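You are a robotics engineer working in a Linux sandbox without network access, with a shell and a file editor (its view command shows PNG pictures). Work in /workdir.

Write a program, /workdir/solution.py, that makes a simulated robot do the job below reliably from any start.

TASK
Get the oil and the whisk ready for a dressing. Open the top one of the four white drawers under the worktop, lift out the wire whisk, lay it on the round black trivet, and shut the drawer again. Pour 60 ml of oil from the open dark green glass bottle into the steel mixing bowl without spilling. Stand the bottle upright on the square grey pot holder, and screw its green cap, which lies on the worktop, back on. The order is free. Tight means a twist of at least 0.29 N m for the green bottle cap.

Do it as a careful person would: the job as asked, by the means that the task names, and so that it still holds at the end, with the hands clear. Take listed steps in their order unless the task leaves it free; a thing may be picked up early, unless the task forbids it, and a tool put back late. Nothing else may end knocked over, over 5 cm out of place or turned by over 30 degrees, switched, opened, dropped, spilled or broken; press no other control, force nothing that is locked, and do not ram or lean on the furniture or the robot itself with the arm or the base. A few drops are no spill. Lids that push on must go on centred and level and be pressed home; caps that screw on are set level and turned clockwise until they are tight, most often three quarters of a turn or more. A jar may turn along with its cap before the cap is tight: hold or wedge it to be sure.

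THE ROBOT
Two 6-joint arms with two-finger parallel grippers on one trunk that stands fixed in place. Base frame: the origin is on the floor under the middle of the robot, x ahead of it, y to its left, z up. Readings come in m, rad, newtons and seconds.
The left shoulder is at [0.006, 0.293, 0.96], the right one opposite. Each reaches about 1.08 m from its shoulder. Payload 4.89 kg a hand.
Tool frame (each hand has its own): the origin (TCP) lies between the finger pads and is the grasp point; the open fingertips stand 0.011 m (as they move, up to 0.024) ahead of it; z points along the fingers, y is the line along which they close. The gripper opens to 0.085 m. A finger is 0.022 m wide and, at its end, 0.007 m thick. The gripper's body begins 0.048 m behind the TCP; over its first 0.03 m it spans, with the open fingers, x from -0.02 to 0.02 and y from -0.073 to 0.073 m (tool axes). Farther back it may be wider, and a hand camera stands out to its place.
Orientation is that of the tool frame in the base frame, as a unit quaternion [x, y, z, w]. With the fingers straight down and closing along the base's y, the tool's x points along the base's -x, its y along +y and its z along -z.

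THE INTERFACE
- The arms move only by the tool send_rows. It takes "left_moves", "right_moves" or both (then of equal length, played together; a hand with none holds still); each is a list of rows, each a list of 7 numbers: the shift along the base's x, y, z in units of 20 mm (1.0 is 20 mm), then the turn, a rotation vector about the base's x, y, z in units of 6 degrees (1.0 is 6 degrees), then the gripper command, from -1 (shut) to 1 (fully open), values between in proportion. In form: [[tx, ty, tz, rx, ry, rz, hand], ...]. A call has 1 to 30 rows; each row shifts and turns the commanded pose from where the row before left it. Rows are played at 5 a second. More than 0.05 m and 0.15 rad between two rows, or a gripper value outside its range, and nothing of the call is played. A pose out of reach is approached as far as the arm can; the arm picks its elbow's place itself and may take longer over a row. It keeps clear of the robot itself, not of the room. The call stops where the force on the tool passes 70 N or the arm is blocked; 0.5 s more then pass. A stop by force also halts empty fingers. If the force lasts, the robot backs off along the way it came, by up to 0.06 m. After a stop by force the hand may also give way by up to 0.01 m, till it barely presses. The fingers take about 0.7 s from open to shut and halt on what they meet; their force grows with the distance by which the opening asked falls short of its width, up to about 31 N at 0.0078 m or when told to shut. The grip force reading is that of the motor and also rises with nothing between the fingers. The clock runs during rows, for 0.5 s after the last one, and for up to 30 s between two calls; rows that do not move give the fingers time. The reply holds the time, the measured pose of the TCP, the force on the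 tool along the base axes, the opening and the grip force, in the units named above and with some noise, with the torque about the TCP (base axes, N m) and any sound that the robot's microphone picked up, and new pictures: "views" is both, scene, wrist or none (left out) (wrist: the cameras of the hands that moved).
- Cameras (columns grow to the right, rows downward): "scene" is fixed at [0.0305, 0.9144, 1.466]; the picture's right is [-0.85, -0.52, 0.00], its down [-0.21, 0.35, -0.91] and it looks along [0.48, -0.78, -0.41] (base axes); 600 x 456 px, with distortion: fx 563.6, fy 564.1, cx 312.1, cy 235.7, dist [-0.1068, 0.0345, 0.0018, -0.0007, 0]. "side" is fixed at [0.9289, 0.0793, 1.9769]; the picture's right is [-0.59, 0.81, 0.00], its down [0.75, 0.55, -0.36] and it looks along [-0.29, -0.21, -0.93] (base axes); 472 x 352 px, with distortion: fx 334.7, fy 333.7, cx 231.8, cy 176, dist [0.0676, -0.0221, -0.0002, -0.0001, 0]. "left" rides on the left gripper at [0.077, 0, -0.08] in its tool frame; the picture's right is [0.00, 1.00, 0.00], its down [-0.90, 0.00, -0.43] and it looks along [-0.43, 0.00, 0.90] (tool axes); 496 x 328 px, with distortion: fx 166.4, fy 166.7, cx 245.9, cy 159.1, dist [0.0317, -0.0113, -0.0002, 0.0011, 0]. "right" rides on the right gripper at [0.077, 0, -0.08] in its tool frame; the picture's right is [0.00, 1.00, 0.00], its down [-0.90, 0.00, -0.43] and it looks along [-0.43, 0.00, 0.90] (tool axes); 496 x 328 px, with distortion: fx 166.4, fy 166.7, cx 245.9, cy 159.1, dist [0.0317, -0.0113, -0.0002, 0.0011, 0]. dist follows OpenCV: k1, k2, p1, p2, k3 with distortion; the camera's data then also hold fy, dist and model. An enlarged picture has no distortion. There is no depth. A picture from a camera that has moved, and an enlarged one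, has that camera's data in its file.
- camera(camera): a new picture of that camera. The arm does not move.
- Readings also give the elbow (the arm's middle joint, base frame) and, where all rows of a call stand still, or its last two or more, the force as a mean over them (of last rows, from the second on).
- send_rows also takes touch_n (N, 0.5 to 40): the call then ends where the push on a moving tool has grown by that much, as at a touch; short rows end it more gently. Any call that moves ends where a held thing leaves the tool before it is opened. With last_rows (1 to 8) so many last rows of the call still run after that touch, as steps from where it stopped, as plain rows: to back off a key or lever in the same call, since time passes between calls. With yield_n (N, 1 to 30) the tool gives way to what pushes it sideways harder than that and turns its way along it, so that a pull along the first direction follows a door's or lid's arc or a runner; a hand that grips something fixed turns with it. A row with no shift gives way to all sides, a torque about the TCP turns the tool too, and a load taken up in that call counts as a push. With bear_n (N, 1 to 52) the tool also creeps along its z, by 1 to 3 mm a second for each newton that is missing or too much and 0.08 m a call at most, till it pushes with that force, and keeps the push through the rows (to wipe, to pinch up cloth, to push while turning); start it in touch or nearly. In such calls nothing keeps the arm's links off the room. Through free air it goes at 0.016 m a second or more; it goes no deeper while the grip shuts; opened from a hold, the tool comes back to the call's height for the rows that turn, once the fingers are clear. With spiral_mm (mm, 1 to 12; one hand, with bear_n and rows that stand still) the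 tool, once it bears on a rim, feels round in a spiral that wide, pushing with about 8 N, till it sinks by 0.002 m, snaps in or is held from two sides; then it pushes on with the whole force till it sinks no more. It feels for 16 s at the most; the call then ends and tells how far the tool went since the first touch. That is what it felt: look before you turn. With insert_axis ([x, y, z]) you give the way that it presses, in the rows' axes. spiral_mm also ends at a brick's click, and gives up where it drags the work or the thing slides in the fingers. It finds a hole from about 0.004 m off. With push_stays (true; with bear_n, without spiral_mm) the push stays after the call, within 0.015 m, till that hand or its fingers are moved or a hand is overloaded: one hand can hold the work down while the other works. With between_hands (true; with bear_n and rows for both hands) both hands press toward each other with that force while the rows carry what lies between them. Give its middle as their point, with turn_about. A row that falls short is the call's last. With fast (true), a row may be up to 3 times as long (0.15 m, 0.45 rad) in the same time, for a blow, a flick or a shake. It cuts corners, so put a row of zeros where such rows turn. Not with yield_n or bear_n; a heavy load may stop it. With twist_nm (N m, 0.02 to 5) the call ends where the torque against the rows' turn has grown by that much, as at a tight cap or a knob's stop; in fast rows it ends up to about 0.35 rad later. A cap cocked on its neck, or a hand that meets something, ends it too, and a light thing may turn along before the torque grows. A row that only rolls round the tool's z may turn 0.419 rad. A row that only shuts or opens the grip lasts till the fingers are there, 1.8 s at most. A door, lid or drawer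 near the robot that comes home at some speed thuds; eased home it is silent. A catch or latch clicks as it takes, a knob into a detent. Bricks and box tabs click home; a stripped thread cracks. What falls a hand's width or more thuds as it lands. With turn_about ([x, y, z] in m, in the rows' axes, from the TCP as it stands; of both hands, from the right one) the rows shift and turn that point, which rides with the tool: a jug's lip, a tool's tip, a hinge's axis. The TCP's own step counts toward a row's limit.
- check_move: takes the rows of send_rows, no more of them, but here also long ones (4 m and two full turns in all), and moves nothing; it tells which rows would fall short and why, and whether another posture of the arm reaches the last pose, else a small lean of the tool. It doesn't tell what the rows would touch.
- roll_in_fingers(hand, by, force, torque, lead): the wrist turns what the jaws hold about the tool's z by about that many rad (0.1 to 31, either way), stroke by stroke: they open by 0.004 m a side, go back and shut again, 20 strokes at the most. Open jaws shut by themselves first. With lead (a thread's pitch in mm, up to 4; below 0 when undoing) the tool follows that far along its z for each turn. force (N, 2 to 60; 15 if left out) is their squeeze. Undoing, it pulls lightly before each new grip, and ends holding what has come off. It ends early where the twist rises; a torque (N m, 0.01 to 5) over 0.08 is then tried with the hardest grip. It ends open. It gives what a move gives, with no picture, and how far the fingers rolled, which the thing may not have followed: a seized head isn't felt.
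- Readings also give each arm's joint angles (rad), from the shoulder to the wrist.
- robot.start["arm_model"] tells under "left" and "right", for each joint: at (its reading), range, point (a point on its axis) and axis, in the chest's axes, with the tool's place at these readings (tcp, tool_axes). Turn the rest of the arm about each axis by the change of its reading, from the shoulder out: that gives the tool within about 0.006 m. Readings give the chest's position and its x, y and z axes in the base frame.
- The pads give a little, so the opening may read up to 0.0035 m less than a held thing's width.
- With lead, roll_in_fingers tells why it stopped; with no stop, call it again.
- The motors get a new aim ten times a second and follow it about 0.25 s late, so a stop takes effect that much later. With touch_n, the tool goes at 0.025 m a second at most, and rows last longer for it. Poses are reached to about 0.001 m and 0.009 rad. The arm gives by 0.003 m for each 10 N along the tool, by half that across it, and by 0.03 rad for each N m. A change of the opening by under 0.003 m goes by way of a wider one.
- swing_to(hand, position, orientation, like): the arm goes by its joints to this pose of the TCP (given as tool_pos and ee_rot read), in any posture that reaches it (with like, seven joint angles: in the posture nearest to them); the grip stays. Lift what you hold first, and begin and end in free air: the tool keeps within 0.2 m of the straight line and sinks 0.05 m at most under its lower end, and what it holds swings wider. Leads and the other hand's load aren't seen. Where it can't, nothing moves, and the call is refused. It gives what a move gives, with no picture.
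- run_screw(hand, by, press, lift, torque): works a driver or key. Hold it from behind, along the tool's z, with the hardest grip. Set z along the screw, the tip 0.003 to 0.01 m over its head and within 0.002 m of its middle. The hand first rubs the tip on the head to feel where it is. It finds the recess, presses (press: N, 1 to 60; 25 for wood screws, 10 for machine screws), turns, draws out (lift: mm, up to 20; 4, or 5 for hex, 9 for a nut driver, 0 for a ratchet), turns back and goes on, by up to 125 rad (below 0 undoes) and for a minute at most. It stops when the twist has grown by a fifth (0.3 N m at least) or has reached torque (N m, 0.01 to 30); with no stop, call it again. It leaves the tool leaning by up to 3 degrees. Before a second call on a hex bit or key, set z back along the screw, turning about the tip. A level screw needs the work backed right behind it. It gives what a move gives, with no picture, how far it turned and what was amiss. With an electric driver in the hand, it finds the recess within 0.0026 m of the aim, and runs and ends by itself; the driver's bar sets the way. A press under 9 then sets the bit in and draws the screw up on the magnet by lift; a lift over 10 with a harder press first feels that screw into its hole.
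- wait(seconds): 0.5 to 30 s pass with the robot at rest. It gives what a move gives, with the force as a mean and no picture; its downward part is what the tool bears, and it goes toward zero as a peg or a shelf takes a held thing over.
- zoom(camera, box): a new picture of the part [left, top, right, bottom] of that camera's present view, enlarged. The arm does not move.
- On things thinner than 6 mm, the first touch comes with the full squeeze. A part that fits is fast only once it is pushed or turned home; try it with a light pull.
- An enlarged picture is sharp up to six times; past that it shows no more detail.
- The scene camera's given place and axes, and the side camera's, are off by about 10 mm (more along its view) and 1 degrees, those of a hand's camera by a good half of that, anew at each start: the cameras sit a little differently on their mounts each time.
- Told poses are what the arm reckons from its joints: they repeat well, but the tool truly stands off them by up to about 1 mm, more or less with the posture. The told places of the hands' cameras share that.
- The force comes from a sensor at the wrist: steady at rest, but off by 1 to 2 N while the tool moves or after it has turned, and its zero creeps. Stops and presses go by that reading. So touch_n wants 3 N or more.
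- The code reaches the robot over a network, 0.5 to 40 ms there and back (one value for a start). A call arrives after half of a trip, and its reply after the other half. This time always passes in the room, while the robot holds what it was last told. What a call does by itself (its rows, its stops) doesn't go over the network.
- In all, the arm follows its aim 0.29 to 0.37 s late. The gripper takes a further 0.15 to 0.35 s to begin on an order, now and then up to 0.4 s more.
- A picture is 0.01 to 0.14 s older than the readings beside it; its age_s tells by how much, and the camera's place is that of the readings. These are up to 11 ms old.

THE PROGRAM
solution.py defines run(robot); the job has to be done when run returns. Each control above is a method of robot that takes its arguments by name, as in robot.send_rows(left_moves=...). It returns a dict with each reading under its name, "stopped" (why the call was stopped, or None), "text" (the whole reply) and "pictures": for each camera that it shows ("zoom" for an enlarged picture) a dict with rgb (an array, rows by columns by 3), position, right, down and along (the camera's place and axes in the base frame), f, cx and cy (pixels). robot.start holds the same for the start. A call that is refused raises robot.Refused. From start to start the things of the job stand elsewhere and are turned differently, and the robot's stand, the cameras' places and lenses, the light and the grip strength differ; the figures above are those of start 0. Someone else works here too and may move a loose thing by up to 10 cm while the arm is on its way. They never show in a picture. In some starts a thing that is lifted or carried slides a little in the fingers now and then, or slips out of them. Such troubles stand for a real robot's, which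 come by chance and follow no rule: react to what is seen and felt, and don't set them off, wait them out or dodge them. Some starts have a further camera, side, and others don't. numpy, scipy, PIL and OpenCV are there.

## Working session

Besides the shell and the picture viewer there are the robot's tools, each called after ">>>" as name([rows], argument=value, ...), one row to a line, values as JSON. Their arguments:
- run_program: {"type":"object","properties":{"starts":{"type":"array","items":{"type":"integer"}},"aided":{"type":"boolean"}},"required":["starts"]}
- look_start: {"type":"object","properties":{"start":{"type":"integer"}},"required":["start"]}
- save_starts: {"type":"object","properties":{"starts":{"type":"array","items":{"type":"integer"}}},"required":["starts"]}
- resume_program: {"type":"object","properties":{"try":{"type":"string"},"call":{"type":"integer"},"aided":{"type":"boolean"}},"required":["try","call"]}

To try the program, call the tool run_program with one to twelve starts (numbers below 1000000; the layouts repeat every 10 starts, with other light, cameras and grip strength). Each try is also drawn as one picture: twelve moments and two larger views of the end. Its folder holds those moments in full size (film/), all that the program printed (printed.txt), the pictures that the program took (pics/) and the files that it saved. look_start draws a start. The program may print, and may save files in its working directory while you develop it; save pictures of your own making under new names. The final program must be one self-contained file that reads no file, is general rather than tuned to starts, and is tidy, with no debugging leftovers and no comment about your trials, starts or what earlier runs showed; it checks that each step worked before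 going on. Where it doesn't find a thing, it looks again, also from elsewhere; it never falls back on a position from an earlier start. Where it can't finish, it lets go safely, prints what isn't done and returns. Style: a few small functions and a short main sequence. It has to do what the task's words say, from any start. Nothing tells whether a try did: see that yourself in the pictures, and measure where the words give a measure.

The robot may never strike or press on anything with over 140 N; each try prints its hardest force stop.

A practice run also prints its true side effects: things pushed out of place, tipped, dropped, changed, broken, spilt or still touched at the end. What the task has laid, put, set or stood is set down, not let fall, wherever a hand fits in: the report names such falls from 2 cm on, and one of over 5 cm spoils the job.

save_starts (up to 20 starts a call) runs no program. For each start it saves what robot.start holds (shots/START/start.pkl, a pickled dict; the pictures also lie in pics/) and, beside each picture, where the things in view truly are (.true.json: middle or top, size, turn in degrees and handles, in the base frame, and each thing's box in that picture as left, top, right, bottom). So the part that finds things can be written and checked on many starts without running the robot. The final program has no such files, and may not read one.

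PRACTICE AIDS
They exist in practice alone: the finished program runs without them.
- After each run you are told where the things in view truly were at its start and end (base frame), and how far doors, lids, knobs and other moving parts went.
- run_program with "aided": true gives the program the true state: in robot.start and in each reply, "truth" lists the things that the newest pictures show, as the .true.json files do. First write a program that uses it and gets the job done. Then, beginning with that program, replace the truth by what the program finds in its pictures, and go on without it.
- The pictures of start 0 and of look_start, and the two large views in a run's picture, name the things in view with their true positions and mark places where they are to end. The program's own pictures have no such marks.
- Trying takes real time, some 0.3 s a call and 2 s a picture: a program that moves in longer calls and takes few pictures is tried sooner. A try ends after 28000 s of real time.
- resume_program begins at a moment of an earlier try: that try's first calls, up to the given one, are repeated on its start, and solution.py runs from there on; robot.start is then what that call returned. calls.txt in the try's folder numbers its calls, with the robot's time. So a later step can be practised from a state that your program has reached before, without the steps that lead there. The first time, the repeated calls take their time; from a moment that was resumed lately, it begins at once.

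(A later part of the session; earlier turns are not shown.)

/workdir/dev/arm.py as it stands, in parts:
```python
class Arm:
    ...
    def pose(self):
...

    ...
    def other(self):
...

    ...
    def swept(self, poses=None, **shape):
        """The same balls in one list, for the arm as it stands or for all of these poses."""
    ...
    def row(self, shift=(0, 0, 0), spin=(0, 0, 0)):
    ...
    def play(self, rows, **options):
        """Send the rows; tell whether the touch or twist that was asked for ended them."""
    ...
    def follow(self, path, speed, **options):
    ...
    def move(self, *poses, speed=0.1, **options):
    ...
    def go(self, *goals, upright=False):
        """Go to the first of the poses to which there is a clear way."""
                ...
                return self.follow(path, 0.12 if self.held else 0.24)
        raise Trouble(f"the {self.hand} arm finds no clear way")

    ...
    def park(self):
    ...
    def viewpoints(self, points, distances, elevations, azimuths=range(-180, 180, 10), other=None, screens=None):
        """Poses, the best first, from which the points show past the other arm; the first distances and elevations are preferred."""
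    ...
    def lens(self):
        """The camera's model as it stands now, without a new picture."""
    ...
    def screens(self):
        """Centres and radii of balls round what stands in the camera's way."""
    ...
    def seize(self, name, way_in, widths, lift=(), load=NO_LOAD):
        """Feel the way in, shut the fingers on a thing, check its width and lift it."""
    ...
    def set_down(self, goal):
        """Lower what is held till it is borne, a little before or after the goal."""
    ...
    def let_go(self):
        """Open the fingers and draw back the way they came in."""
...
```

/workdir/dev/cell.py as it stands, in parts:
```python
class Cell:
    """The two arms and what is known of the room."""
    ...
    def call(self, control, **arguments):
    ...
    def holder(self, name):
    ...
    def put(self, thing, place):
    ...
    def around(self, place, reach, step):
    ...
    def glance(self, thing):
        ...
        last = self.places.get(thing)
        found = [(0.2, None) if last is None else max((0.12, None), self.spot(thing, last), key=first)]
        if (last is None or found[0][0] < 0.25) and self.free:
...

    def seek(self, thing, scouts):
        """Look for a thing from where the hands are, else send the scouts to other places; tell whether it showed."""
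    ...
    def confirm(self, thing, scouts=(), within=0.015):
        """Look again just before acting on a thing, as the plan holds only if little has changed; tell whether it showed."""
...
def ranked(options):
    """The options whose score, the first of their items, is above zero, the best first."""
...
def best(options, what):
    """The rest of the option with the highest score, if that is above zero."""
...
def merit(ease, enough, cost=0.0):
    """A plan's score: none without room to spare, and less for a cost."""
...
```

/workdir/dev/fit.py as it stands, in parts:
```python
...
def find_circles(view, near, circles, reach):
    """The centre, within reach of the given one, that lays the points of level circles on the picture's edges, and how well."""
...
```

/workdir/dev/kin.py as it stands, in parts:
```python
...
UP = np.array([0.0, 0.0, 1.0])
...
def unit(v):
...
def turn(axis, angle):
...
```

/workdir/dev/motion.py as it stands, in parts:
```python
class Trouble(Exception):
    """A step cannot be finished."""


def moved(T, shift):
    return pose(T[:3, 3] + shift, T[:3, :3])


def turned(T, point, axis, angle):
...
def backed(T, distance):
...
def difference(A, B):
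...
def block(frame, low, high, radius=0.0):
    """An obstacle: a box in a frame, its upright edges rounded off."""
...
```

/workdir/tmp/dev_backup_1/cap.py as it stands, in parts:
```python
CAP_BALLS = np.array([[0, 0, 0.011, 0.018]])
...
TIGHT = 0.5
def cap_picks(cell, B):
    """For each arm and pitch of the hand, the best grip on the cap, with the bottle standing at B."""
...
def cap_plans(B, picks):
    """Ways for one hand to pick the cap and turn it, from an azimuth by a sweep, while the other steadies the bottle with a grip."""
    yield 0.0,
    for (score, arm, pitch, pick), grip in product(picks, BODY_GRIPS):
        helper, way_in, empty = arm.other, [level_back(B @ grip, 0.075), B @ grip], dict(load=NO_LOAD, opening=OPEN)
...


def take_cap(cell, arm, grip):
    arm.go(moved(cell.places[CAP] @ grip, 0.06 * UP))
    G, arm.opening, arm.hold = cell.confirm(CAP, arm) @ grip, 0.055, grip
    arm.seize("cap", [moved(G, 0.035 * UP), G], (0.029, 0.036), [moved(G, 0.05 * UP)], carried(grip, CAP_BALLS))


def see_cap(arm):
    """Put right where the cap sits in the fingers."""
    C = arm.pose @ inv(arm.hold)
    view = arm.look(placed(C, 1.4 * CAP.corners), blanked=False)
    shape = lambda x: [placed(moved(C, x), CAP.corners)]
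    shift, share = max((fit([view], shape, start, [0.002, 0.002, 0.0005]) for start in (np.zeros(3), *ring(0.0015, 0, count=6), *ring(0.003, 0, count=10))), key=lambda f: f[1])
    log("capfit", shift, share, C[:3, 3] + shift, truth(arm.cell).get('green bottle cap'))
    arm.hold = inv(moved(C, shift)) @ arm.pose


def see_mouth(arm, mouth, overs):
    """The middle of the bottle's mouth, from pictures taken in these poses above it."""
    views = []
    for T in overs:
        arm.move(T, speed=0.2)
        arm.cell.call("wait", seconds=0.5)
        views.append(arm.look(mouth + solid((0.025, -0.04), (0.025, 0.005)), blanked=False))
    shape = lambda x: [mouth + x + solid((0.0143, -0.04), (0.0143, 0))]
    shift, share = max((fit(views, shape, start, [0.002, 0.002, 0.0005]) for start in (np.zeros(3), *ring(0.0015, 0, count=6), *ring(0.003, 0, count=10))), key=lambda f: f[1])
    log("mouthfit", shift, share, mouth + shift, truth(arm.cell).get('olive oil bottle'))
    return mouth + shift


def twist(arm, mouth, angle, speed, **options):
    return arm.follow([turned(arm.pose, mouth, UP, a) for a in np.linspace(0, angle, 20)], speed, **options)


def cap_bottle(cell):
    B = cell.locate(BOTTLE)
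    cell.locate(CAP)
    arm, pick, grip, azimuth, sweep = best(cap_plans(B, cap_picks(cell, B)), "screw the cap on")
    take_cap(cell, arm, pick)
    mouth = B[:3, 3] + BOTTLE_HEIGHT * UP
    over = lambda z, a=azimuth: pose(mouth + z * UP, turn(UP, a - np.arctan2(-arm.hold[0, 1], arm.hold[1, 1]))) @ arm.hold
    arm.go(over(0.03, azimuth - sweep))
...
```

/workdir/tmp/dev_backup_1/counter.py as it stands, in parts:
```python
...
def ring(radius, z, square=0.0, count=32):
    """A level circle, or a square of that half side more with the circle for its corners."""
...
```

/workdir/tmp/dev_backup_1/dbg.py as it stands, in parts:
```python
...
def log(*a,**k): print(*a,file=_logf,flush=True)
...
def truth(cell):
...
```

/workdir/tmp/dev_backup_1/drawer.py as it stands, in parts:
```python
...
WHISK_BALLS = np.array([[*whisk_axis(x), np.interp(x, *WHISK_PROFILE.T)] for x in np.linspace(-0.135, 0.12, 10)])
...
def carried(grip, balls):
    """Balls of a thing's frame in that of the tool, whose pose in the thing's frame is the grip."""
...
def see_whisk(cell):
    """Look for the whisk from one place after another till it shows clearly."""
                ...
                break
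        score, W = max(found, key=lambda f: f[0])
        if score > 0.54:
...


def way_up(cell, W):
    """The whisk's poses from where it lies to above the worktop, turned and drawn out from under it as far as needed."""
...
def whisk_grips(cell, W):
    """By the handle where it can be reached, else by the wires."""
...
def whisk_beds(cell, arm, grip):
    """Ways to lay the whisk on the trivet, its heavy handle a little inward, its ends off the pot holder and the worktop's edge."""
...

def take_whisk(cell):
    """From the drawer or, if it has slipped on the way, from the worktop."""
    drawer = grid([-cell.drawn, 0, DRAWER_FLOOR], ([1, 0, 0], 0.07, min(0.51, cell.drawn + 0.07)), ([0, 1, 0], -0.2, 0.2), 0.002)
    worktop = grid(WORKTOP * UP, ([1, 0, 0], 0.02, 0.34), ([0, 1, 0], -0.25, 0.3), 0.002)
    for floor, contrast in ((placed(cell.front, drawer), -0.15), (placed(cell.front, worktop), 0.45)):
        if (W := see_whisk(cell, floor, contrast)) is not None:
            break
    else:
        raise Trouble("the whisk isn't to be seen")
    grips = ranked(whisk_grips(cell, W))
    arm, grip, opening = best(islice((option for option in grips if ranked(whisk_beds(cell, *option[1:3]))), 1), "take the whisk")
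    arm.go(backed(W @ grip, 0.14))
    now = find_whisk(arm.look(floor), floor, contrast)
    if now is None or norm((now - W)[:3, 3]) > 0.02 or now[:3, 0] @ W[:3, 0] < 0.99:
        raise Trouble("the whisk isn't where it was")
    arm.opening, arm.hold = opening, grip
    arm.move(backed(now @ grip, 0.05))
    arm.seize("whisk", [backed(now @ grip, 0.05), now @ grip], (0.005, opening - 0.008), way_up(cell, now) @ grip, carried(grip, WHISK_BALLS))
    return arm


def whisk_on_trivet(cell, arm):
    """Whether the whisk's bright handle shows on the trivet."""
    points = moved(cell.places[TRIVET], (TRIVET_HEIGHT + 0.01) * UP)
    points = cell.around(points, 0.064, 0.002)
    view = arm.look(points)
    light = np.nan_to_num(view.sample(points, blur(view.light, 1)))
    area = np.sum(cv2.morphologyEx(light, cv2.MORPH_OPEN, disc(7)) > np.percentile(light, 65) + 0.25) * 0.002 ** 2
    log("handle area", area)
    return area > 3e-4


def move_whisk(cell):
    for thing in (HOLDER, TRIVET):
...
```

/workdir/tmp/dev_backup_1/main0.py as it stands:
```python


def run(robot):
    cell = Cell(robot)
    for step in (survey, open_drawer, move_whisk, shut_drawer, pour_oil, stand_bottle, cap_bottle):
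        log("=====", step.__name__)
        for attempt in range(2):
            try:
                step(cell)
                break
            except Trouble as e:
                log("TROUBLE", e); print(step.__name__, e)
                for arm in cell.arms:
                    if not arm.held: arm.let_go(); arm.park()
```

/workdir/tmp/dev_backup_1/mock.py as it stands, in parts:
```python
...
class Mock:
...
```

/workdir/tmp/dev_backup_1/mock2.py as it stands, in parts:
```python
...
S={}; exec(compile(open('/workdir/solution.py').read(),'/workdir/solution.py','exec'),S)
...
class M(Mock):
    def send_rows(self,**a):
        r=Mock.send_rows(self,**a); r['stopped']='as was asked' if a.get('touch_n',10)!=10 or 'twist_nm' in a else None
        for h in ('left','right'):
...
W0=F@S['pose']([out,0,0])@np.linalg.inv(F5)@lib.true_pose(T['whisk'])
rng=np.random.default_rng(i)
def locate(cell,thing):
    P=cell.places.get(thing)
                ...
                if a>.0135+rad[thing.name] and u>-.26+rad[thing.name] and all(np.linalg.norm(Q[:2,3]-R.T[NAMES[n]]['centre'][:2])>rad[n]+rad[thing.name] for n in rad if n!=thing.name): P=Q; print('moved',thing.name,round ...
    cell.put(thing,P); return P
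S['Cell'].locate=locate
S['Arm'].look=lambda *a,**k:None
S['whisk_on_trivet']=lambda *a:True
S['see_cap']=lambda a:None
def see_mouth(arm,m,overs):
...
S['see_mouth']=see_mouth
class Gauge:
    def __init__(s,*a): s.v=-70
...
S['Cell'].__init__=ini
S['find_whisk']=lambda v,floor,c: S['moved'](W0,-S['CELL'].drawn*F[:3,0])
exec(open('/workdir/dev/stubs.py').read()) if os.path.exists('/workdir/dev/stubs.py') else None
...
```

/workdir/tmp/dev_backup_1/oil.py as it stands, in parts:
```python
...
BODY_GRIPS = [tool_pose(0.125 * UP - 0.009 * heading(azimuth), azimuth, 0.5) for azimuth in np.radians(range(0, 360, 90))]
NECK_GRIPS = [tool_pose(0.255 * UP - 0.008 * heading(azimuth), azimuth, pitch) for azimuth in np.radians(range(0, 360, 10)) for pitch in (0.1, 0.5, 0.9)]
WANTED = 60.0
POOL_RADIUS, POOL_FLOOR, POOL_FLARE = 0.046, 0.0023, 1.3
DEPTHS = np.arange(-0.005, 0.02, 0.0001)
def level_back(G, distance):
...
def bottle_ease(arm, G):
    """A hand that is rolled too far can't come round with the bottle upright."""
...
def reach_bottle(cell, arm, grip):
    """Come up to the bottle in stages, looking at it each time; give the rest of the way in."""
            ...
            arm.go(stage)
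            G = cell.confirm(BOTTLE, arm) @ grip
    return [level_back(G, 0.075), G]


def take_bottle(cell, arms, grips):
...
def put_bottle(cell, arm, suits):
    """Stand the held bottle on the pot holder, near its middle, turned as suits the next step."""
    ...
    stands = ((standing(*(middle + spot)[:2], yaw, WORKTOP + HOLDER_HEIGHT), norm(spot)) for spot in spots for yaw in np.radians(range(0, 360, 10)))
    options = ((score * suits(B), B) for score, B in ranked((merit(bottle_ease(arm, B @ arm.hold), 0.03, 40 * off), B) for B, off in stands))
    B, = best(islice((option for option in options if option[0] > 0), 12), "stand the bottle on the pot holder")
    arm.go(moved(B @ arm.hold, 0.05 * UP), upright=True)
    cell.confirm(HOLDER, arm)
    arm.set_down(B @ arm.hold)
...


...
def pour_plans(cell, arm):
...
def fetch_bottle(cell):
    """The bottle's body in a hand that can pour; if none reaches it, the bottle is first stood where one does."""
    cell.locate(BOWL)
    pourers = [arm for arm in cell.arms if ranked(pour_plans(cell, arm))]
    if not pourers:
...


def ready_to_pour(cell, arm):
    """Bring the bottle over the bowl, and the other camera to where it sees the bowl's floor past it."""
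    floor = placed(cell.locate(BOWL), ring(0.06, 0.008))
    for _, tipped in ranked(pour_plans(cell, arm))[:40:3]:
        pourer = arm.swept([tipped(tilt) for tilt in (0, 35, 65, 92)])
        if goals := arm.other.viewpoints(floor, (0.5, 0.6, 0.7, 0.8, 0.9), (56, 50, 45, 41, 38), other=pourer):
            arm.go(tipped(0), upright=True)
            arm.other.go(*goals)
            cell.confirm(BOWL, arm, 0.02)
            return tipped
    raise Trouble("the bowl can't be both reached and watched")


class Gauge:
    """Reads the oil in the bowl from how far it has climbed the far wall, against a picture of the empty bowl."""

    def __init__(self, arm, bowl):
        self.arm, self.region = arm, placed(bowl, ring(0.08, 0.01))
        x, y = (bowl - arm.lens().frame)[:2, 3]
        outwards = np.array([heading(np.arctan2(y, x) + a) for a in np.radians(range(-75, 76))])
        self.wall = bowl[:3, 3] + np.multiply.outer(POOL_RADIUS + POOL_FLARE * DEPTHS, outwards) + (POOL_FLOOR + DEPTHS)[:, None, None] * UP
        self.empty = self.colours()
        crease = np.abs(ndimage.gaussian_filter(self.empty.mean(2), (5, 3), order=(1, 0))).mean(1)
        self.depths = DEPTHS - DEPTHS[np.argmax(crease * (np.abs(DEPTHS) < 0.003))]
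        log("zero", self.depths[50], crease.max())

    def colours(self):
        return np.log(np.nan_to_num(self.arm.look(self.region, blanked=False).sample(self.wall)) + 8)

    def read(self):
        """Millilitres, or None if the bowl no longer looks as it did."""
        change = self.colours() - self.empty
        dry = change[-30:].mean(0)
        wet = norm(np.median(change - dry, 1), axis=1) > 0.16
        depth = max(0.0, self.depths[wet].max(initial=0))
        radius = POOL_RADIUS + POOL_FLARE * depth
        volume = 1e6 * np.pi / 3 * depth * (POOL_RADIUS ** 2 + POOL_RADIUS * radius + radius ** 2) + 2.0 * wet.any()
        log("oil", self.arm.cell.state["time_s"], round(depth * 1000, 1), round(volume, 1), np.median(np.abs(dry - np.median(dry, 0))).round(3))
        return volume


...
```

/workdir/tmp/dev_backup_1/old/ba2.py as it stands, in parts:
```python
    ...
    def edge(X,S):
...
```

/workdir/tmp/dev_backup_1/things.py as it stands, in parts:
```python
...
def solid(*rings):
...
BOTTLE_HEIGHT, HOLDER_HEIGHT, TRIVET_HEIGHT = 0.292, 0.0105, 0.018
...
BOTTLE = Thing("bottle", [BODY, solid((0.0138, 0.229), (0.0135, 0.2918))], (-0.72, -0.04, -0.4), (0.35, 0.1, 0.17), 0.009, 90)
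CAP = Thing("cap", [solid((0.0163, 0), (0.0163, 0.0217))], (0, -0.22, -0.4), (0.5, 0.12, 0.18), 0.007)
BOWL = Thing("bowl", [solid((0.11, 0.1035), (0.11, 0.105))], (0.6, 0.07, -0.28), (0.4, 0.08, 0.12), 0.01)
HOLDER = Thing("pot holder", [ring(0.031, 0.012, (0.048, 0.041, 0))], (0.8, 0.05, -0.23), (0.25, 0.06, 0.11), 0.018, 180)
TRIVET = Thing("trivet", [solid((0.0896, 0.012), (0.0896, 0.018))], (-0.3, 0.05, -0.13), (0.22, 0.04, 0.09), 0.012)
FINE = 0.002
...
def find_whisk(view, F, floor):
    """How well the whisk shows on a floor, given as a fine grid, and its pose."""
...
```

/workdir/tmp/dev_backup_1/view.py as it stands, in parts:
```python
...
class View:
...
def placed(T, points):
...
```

```bash
cd /workdir/dev && cat > ed.py <<'E'
def sub(f,a,b):
    s=open(f).read()
    if s.count(a)!=1: print('!!!! NOT DONE',f,repr(a[:70]),s.count(a)); return
    open(f,'w').write(s.replace(a,b))
def cut(f,a,b,new):
    s=open(f).read()
    try: i=s.index(a); j=s.index(b,i) if b else len(s)
    except ValueError: print('!!!! NOT CUT',f,a,b); open('/workdir/tmp/uncut.txt','a').write(new); return
    open(f,'w').write(s[:i]+new+s[j:])
E
python3 - <<'E'
from ed import *
sub('motion.py','''    """A step cannot be finished."""
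''','''    """A step cannot be finished."""


class NoWay(Trouble):
    """An arm finds no clear way."""
''')
sub('arm.py','raise Trouble(f"the {self.hand} arm finds no clear way")','raise NoWay(f"the {self.hand} arm finds no clear way")')

# drawer
cut('drawer.py','def take_whisk(',None,'''def take_whisk(cell):
    W = see_whisk(cell)
    grips = ranked(whisk_grips(cell, W))
    arm, grip, opening = best(islice((option for option in grips if ranked(whisk_beds(cell, *option[1:3]))), 1), "take the whisk")
    arm.go(backed(W @ grip, 0.14))
    arm.opening, arm.hold = opening, grip
    arm.move(backed(W @ grip, 0.05))
    arm.seize("whisk", [backed(W @ grip, 0.05), W @ grip], (0.005, opening - 0.008), way_up(cell, W) @ grip, carried(grip, WHISK_BALLS))
    return arm


def whisk_on_trivet(cell):
    """Whether the middle of the whisk shows well inside the trivet's edge."""
    top = moved(cell.places[TRIVET], TRIVET_HEIGHT * UP)
    floor = cell.around(top, 0.2, FINE)
    found = (find_whisk(arm.look(floor), cell.front, floor) for arm in cell.free)
    return any(score > 0.35 and norm((W - top)[:2, 3]) < 0.06 for score, W in found)


def move_whisk(cell):
    for thing in (HOLDER, TRIVET):
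        cell.seek(thing, cell.free)
    arm = cell.holder("whisk") or take_whisk(cell)
    W, = best(whisk_beds(cell, arm, arm.hold), "lay the whisk on the trivet")
    arm.go(moved(W @ arm.hold, 0.04 * UP), upright=True)
    cell.confirm(TRIVET, cell.free, 0.025)
    arm.set_down(W @ arm.hold)
    arm.let_go()
    cell.obstacles["whisk"] = [block(W, [-0.145, -0.03, 0], [0.145, 0.03, 0.025]), block(W, [0.03, -0.03, 0], [0.145, 0.03, 0.055])]
    arm.park()
    if not whisk_on_trivet(cell):
        raise Trouble("the whisk doesn't show on the trivet")
''')

# oil
sub('oil.py','''            G = cell.confirm(BOTTLE, arm) @ grip
    return [level_back(G, 0.075), G]''','''            cell.confirm(BOTTLE)
    return [level_back(cell.places[BOTTLE] @ grip, distance) for distance in (0.075, 0)]''')
cut('oil.py','    options = ((score * suits(B), B)','    arm.go(moved(B @ arm.hold','''    stands = ranked((merit(bottle_ease(arm, B @ arm.hold), 0.03, 40 * off), B) for B, off in stands)
    suited = filter(score_of, ((score * max(0, suits(B)), B) for score, B in stands))
    B, = best(list(islice(suited, 12)) or stands, "stand the bottle on the pot holder")
''')
sub('oil.py','cell.confirm(HOLDER, arm)','cell.confirm(HOLDER, cell.free)')
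sub('oil.py','''    cell.locate(BOWL)
    pourers''','''    cell.seek(BOWL, cell.free)
    pourers''')
cut('oil.py','def ready_to_pour(',None,'''def ready_to_pour(cell, arm):
    """Bring the bottle over the bowl, and the other camera to where it sees the bowl's floor past it."""
    cell.seek(BOWL, ())
    points, plans = placed(cell.places[BOWL], solid((0.055, 0.008), (0.11, 0.105, 0, 12))), ranked(pour_plans(cell, arm))
    for elevations, (_, tipped) in product(((56, 50, 62), (46, 43)), plans[::len(plans) // 20 + 1]):
        sweep, pouring = arm.swept([tipped(tilt) for tilt in (0, 35, 65, 92)]), arm.swept([tipped(POISED), tipped(92)])
        if goals := arm.other.viewpoints(points, (0.5, 0.6, 0.7, 0.8, 0.4), elevations, other=sweep, screens=pouring):
            with suppress(NoWay):
                arm.go(tipped(0), upright=True)
                arm.other.go(*goals)
                d = arm.other.lens().eye - cell.places[BOWL][:3, 3]; log("plan watch", round(_, 4), round(norm(d), 2), round(np.degrees(np.arcsin(d[2] / norm(d)))), behind(arm.other.lens().eye, points, *pouring).mean().round(2))
                cell.confirm(BOWL, within=0.02)
                return tipped
    raise Trouble("the bowl can't be both reached and watched")


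class Gauge:
    """Reads the oil in the bowl from how far it has climbed the wall, against a picture of the empty bowl."""

    def __init__(self, arm, bowl):
        self.arm, self.region, self.yellowest = arm, placed(bowl, ring(0.085, 0.01)), 0.0
        view, floor = self.look(), ring(POOL_RADIUS, POOL_FLOOR, count=240)
        eye = view.eye - bowl[:3, 3]
        at_rim = floor + (eye - floor) * (0.105 - POOL_FLOOR) / (eye[2] - POOL_FLOOR)
        floor = floor[(norm(at_rim[:, :2], axis=1) < 0.102) & ~behind(view.eye, bowl[:3, 3] + floor * [1.2, 1.2, 1], *arm.screens())]
        middle, clarity = find_circles(view, bowl[:3, 3], floor, (0.007, 0.007, 0)) if len(floor) > 30 else (None, 0)
        log("zero", len(floor), clarity, *(middle - bowl[:3, 3] if clarity else ()))
        if clarity < 0.2:
            raise Trouble("the bowl's floor doesn't show")
        self.wall = middle + floor + DEPTHS[:, None, None] * (POOL_FLARE * unit(floor * [1, 1, 0]) + UP)
        self.empty = np.log(view.sample(self.wall) + 8)

    def look(self):
        return self.arm.look(self.region, blanked=False)

    def read(self):
        """Millilitres. While oil runs in, the pool is yellower and its clear edge doesn't show."""
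        change = np.nan_to_num(np.log(self.look().sample(self.wall) + 8) - self.empty)
        dry = change[-30:].mean(0)
        profile = np.median(change - dry, 1)
        wet, yellow = norm(profile, axis=1) > 0.16, np.mean(profile[:30, 1] - profile[:30, 2])
        self.yellowest = max(self.yellowest, yellow)
        depth = DEPTHS[wet].max(initial=0) + 0.0016 * (yellow > 0.7 * self.yellowest) if yellow > 0.07 else 0.0
        radius = POOL_RADIUS + POOL_FLARE * depth
        volume = 1e6 * np.pi / 3 * depth * (POOL_RADIUS ** 2 + POOL_RADIUS * radius + radius ** 2)
        log("oil", self.arm.cell.state["time_s"], round(depth * 1000, 1), round(volume, 1), np.median(np.abs(dry - np.median(dry, 0))).round(3), round(yellow, 2))
        return volume


def trickle(cell, arm, tipped, gauge):
    """Tip the bottle by small steps, keeping the flow thin, till the bowl is about to hold what is wanted; then tip it back."""
    tilt, flow = POISED, 0.0
    while cell.poured + 0.9 * flow < WANTED and tilt < 104:
        step, before, then = np.clip(0.08 * (5 - flow), -0.6, 0.4), cell.poured, cell.state["time_s"]
        arm.play([arm.row(*difference(tipped(tilt), tipped(tilt + step)))])
        tilt, cell.poured = tilt + step, gauge.read()
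        flow = (cell.poured - before) / (cell.state["time_s"] - then)
        log("tilt", round(tilt, 2), round(flow, 1))
    back = [tipped(angle) for angle in np.linspace(tilt, POISED, int((tilt - POISED) / 6) + 2)]
    arm.play([arm.row(*difference(A, B)) for A, B in zip(back, back[1:])])
    cell.call("wait", seconds=3)
    cell.poured = np.median([gauge.read() for _ in range(3)])


def pour_oil(cell):
    if not cell.poured:
        arm = fetch_bottle(cell)
        tipped = ready_to_pour(cell, arm)
        way = [tipped(tilt) for tilt in np.linspace(0, POISED, 11)]
        arm.move(*way)
        try:
            if not cell.confirm(BOWL, within=0.02):
                raise Trouble("the bowl is hidden")
            gauge = Gauge(arm.other, cell.places[BOWL])
            trickle(cell, arm, tipped, gauge)
            if 0 < cell.poured < WANTED - 7:
                trickle(cell, arm, tipped, gauge)
        finally:
            arm.move(*way[::-1])
        arm.other.park()
    if abs(cell.poured - WANTED) > 9:
        raise Trouble(f"the bowl shows about {cell.poured:.0f} ml")


def off_holder(cell):
    return norm((cell.places[HOLDER] - cell.locate(BOTTLE))[:2, 3]) > 0.042


def stand_bottle(cell):
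    """On the pot holder, turned so that it can be held and capped there."""
    if cell.holder("bottle") or off_holder(cell):
        cell.seek(CAP, ())
        picks = cap_picks(cell, moved(cell.places[HOLDER], HOLDER_HEIGHT * UP))
        put_bottle(cell, cell.holder("bottle") or take_bottle(cell, cell.arms, BODY_GRIPS), lambda B: max(map(score_of, cap_plans(B, picks)), default=0))
        if off_holder(cell):
            raise Trouble("the bottle doesn't stand on the pot holder")
''')
sub('oil.py','WANTED = 60.0\n','WANTED, POISED = 60.0, 80.0\n')

# cap
sub('cap.py','    yield 0.0,\n','')
cut('cap.py','def take_cap(',None,'''def take_cap(cell, arm, grip):
    arm.go(moved(cell.places[CAP] @ grip, 0.06 * UP))
    cell.confirm(CAP)
    G, arm.opening, arm.hold = cell.places[CAP] @ grip, 0.055, grip
    arm.seize("cap", [moved(G, 0.035 * UP), G], (0.029, 0.036), [moved(G, 0.05 * UP)], carried(grip, CAP_BALLS))


def see_cap_and_mouth(cell, arm):
    """The middles of the held cap's lower edge and of the bottle's mouth below it."""
    cell.call("wait", seconds=0.5)
    cap, mouth = (arm.pose @ inv(arm.hold))[:3, 3], cell.places[BOTTLE][:3, 3] + BOTTLE_HEIGHT * UP
    close_up = lambda point: arm.look(point + solid((0.028, -0.005), (0.028, 0.025)), blanked=False)
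    log("expected", cap, mouth)
    cap, cap_fit = find_circles(close_up(cap), cap, solid((0.0163, 0), (0.016, 0.0217)), (0.008, 0.008, 0.005))
    mouth, mouth_fit = find_circles(close_up(mouth), mouth, solid((0.0136, 0), (0.0106, 0)), (0.012, 0.012, 0))
    log("capfit", cap_fit, cap, "mouth", mouth_fit, mouth)
    if min(cap_fit, mouth_fit) < 0.45:
        raise Trouble("the cap and the bottle's mouth don't show clearly")
    return cap, mouth


def seat_cap(cell, arm):
    """Lower the cap over the neck, feeling round for it if it bears on the rim; give a point on its axis."""
    cap, mouth = see_cap_and_mouth(cell, arm)
    on_rim, in_hand = moved(arm.pose, mouth - cap), placed(inv(arm.pose), cap)
    for height in (0.01, 0.006):
        arm.move(moved(on_rim, height * UP), speed=0.04)
    arm.move(moved(on_rim, -0.02 * UP), speed=0.008, touch_n=4)
    sunk = lambda: (on_rim - arm.pose)[2, 3]
    log("sunk", sunk())
    if sunk() < 0.01:
        cell.call("send_rows", **{arm.hand + "_moves": [arm.row()] * 5}, bear_n=8, spiral_mm=4, insert_axis=[0, 0, -1])
        log("sunk", sunk(), (arm.pose - on_rim)[:2, 3])
    if sunk() < 0.01:
        arm.move(moved(on_rim, 0.035 * UP), speed=0.04)
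        raise Trouble("the cap doesn't go over the neck")
    arm.origin = []
    return placed(arm.pose, in_hand)


def screw_cap(arm, axis, sweep):
    """Turn the cap clockwise, stroke by stroke, till the twist stops it in two strokes running."""
    seat, total, stops = arm.pose, 0.0, 0
    helix = lambda a, b: [moved(turned(seat, axis, UP, -angle), -0.0007 * angle * UP) for angle in np.linspace(a, b, 12)]
    while total < 4 * np.pi:
        for start in np.arange(0, sweep - 0.1, np.pi / 6):
            if stopped := arm.follow(helix(start, start + np.pi / 6), 0.04 if stops else 0.1, twist_nm=TIGHT):
                break
        angle = -difference(seat, arm.pose)[1][2]
        total, stops = total + angle, stops + 1 if stopped and angle < 0.3 else int(stopped)
        log("stroke", angle, total, stops)
        if stops == 2:
            return total
        arm.grip(0.05)
        arm.move(*helix(angle, 0), speed=0.24)
        arm.grip(0)
    raise Trouble("the cap doesn't tighten")


def cap_bottle(cell):
    B = cell.locate(BOTTLE)
    cell.locate(CAP)
    arm, pick, grip, azimuth, sweep = best(cap_plans(B, cap_picks(cell, B)), "screw the cap on")
    take_cap(cell, arm, pick)
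    arm.go(pose(B[:3, 3] + (BOTTLE_HEIGHT + 0.035) * UP, turn(UP, azimuth - np.arctan2(-pick[0, 1], pick[1, 1]))) @ pick)
    arm.other.seize("bottle", reach_bottle(cell, arm.other, grip), (0.064, 0.073))
    axis = seat_cap(cell, arm)
    total = screw_cap(arm, axis, sweep)
    for hand in (arm, arm.other):
        hand.let_go()
        log(hand.look(axis + solid((0.04, -0.04), (0.04, 0.04)), blanked=False) and "")
    log(truth(cell).get('green bottle cap'), truth(cell).get('olive oil bottle'))
    cell.put(BOTTLE, cell.places[BOTTLE])
    for hand in (arm, arm.other):
        hand.park()
    if total < 2.5:
        raise Trouble("the cap stuck early")
''')
for f in 'cell mount things drawer survey fit'.split():
    s=open(f+'.py').read().replace('key=first','key=score_of').replace('key=lambda f: f[0]','key=score_of'); open(f+'.py','w').write(s)
open('main0.py','w').write('''

def recover(cell, keep):
    """Let go of what stands by itself, put back what is carried unless it is to be kept, and take the hands clear."""
    for action, arm in product((Arm.let_go, Arm.put_back), sorted(cell.arms, key=lambda arm: len(arm.origin))):
        if not arm.origin or action is Arm.put_back and arm.held not in keep:
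            with suppress(Trouble, cell.robot.Refused):
                action(arm)


def attempt(cell, step, times=5):
    for left in reversed(range(times)):
        try:
            log("=====", step.__name__)
            step(cell)
            return True
        except (Trouble, cell.robot.Refused) as trouble:
            log("TROUBLE", trouble)
            print(f"{step.__name__}: {trouble}")
            recover(cell, ("whisk", "bottle") if left else ())
    return False


def run(robot):
    cell = Cell(robot)
    seen = attempt(cell, survey, 2)
    done = {"whisk on the trivet": seen and attempt(cell, open_drawer) and attempt(cell, move_whisk),
            "drawer shut": not cell.drawn or attempt(cell, shut_drawer),
            "60 ml of oil in the bowl": seen and attempt(cell, pour_oil),
            "bottle on the pot holder": seen and attempt(cell, stand_bottle),
            "cap screwed tight": seen and attempt(cell, cap_bottle)}
    print("Not done: " + ", ".join(goal for goal in done if not done[goal]) if not all(done.values()) else "Done.")
''')
s=open('mock2.py').read()
s=s.replace("def locate(cell,thing):","def locate(cell,thing,scouts):").replace("cell.put(thing,P); return P","cell.put(thing,P); return True").replace("S['Cell'].locate=locate","S['Cell'].seek=locate")
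i=s.index("S['see_cap']"); j=s.index("class Gauge")
s=s[:i]+"S['see_cap_and_mouth']=lambda cell,arm:((arm.pose@np.linalg.inv(arm.hold))[:3,3],cell.places[S['BOTTLE']][:3,3]+[0,0,.292])\n"+s[j:]
s=s.replace("lambda v,floor,c: S['moved'](W0,-S['CELL'].drawn*F[:3,0])","lambda v,F_,floor: (.8,S['moved'](W0,-S['CELL'].drawn*F[:3,0])) if floor[0,0,2]<.8 else (0,None)")
s=s.replace("r['stopped']='as was asked' if a.get('touch_n',10)!=10 or 'twist_nm' in a else None","self.tw=getattr(self,'tw',0)+('twist_nm' in a); r['stopped']='as was asked' if a.get('touch_n',10)!=10 or 'twist_nm' in a and self.tw>9 else None")
s=s.replace("        r=Mock.send_rows(self,**a);","        if 'twist_nm' in a and getattr(self,'tw',0)>8: a={k:v[:2] if 'moves' in k else v for k,v in a.items()}\n        r=Mock.send_rows(self,**a);")
open('mock2.py','w').write(s)
E
./mk && python3 mock2.py 0 2>&1 | tail -5
```

```text
Done.
0 sim 237 cpu 7
```

```bash
cd /workdir/dev && time ./mocks 0 9 && ./mocks 30 39 && ./plans $(seq 0 9) $(seq 30 39) | grep -o "^[0-9]*:\|watch[^|]*" | tr '\n' ' '
```

```text
Done.|1 sim 245 cpu 8|
Done.|0 sim 237 cpu 8|
Done.|3 sim 247 cpu 10|
Done.|2 sim 278 cpu 15|
Done.|4 sim 246 cpu 10|
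Done.|5 sim 245 cpu 9|
Done.|6 sim 248 cpu 11|
Done.|7 sim 243 cpu 9|
Done.|8 sim 230 cpu 9|
Done.|9 sim 247 cpu 10|
moved bowl 0.34 0.23|Done.|30 sim 239 cpu 7|
moved bowl 0.38 0.15|Done.|31 sim 242 cpu 8|
moved bowl 0.39 0.2|Done.|33 sim 246 cpu 8|
moved bowl 0.38 0.27|Done.|32 sim 277 cpu 15|
moved bowl 0.48 0.14|Done.|34 sim 246 cpu 10|
moved bowl 0.39 0.24|Done.|35 sim 238 cpu 9|
moved bowl 0.54 0.2|Done.|36 sim 252 cpu 11|
moved bowl 0.3 0.13|Done.|37 sim 247 cpu 8|
moved bowl 0.35 0.11|Done.|38 sim 230 cpu 8|
moved bowl 0.42 0.21|Done.|39 sim 243 cpu 9|
0: watch 0.007 0.52 46 0.16 1: watch 0.008 0.63 52 0.2 2: watch 0.007 0.53 52 0.07 3: watch 0.008 0.63 52 0.0 4: watch 0.008 0.63 48 0.09 5: watch 0.008 0.63 52 0.23 6: watch 0.007 0.63 48 0.07 7: watch 0.008 0.63 52 0.02 8: watch 0.007 0.53 52 0.23 9: watch 0.008 0.82 45 0.02 30: watch 0.007 0.53 52 0.02 31: watch 0.008 0.53 52 0.02 32: watch 0.007 0.53 52 0.27 33: watch 0.008 0.63 52 0.23 34: watch 0.007 0.62 45 0.2 35: watch 0.008 0.53 52 0.09 36: watch 0.007 0.62 45 0.02 37: watch 0.008 0.53 52 0.0 38: watch 0.007 0.53 52 0.09 39: watch 0.008 0.72 45 0.23 
real	0m52.285s
user	1m39.965s
sys	0m0.700s
```

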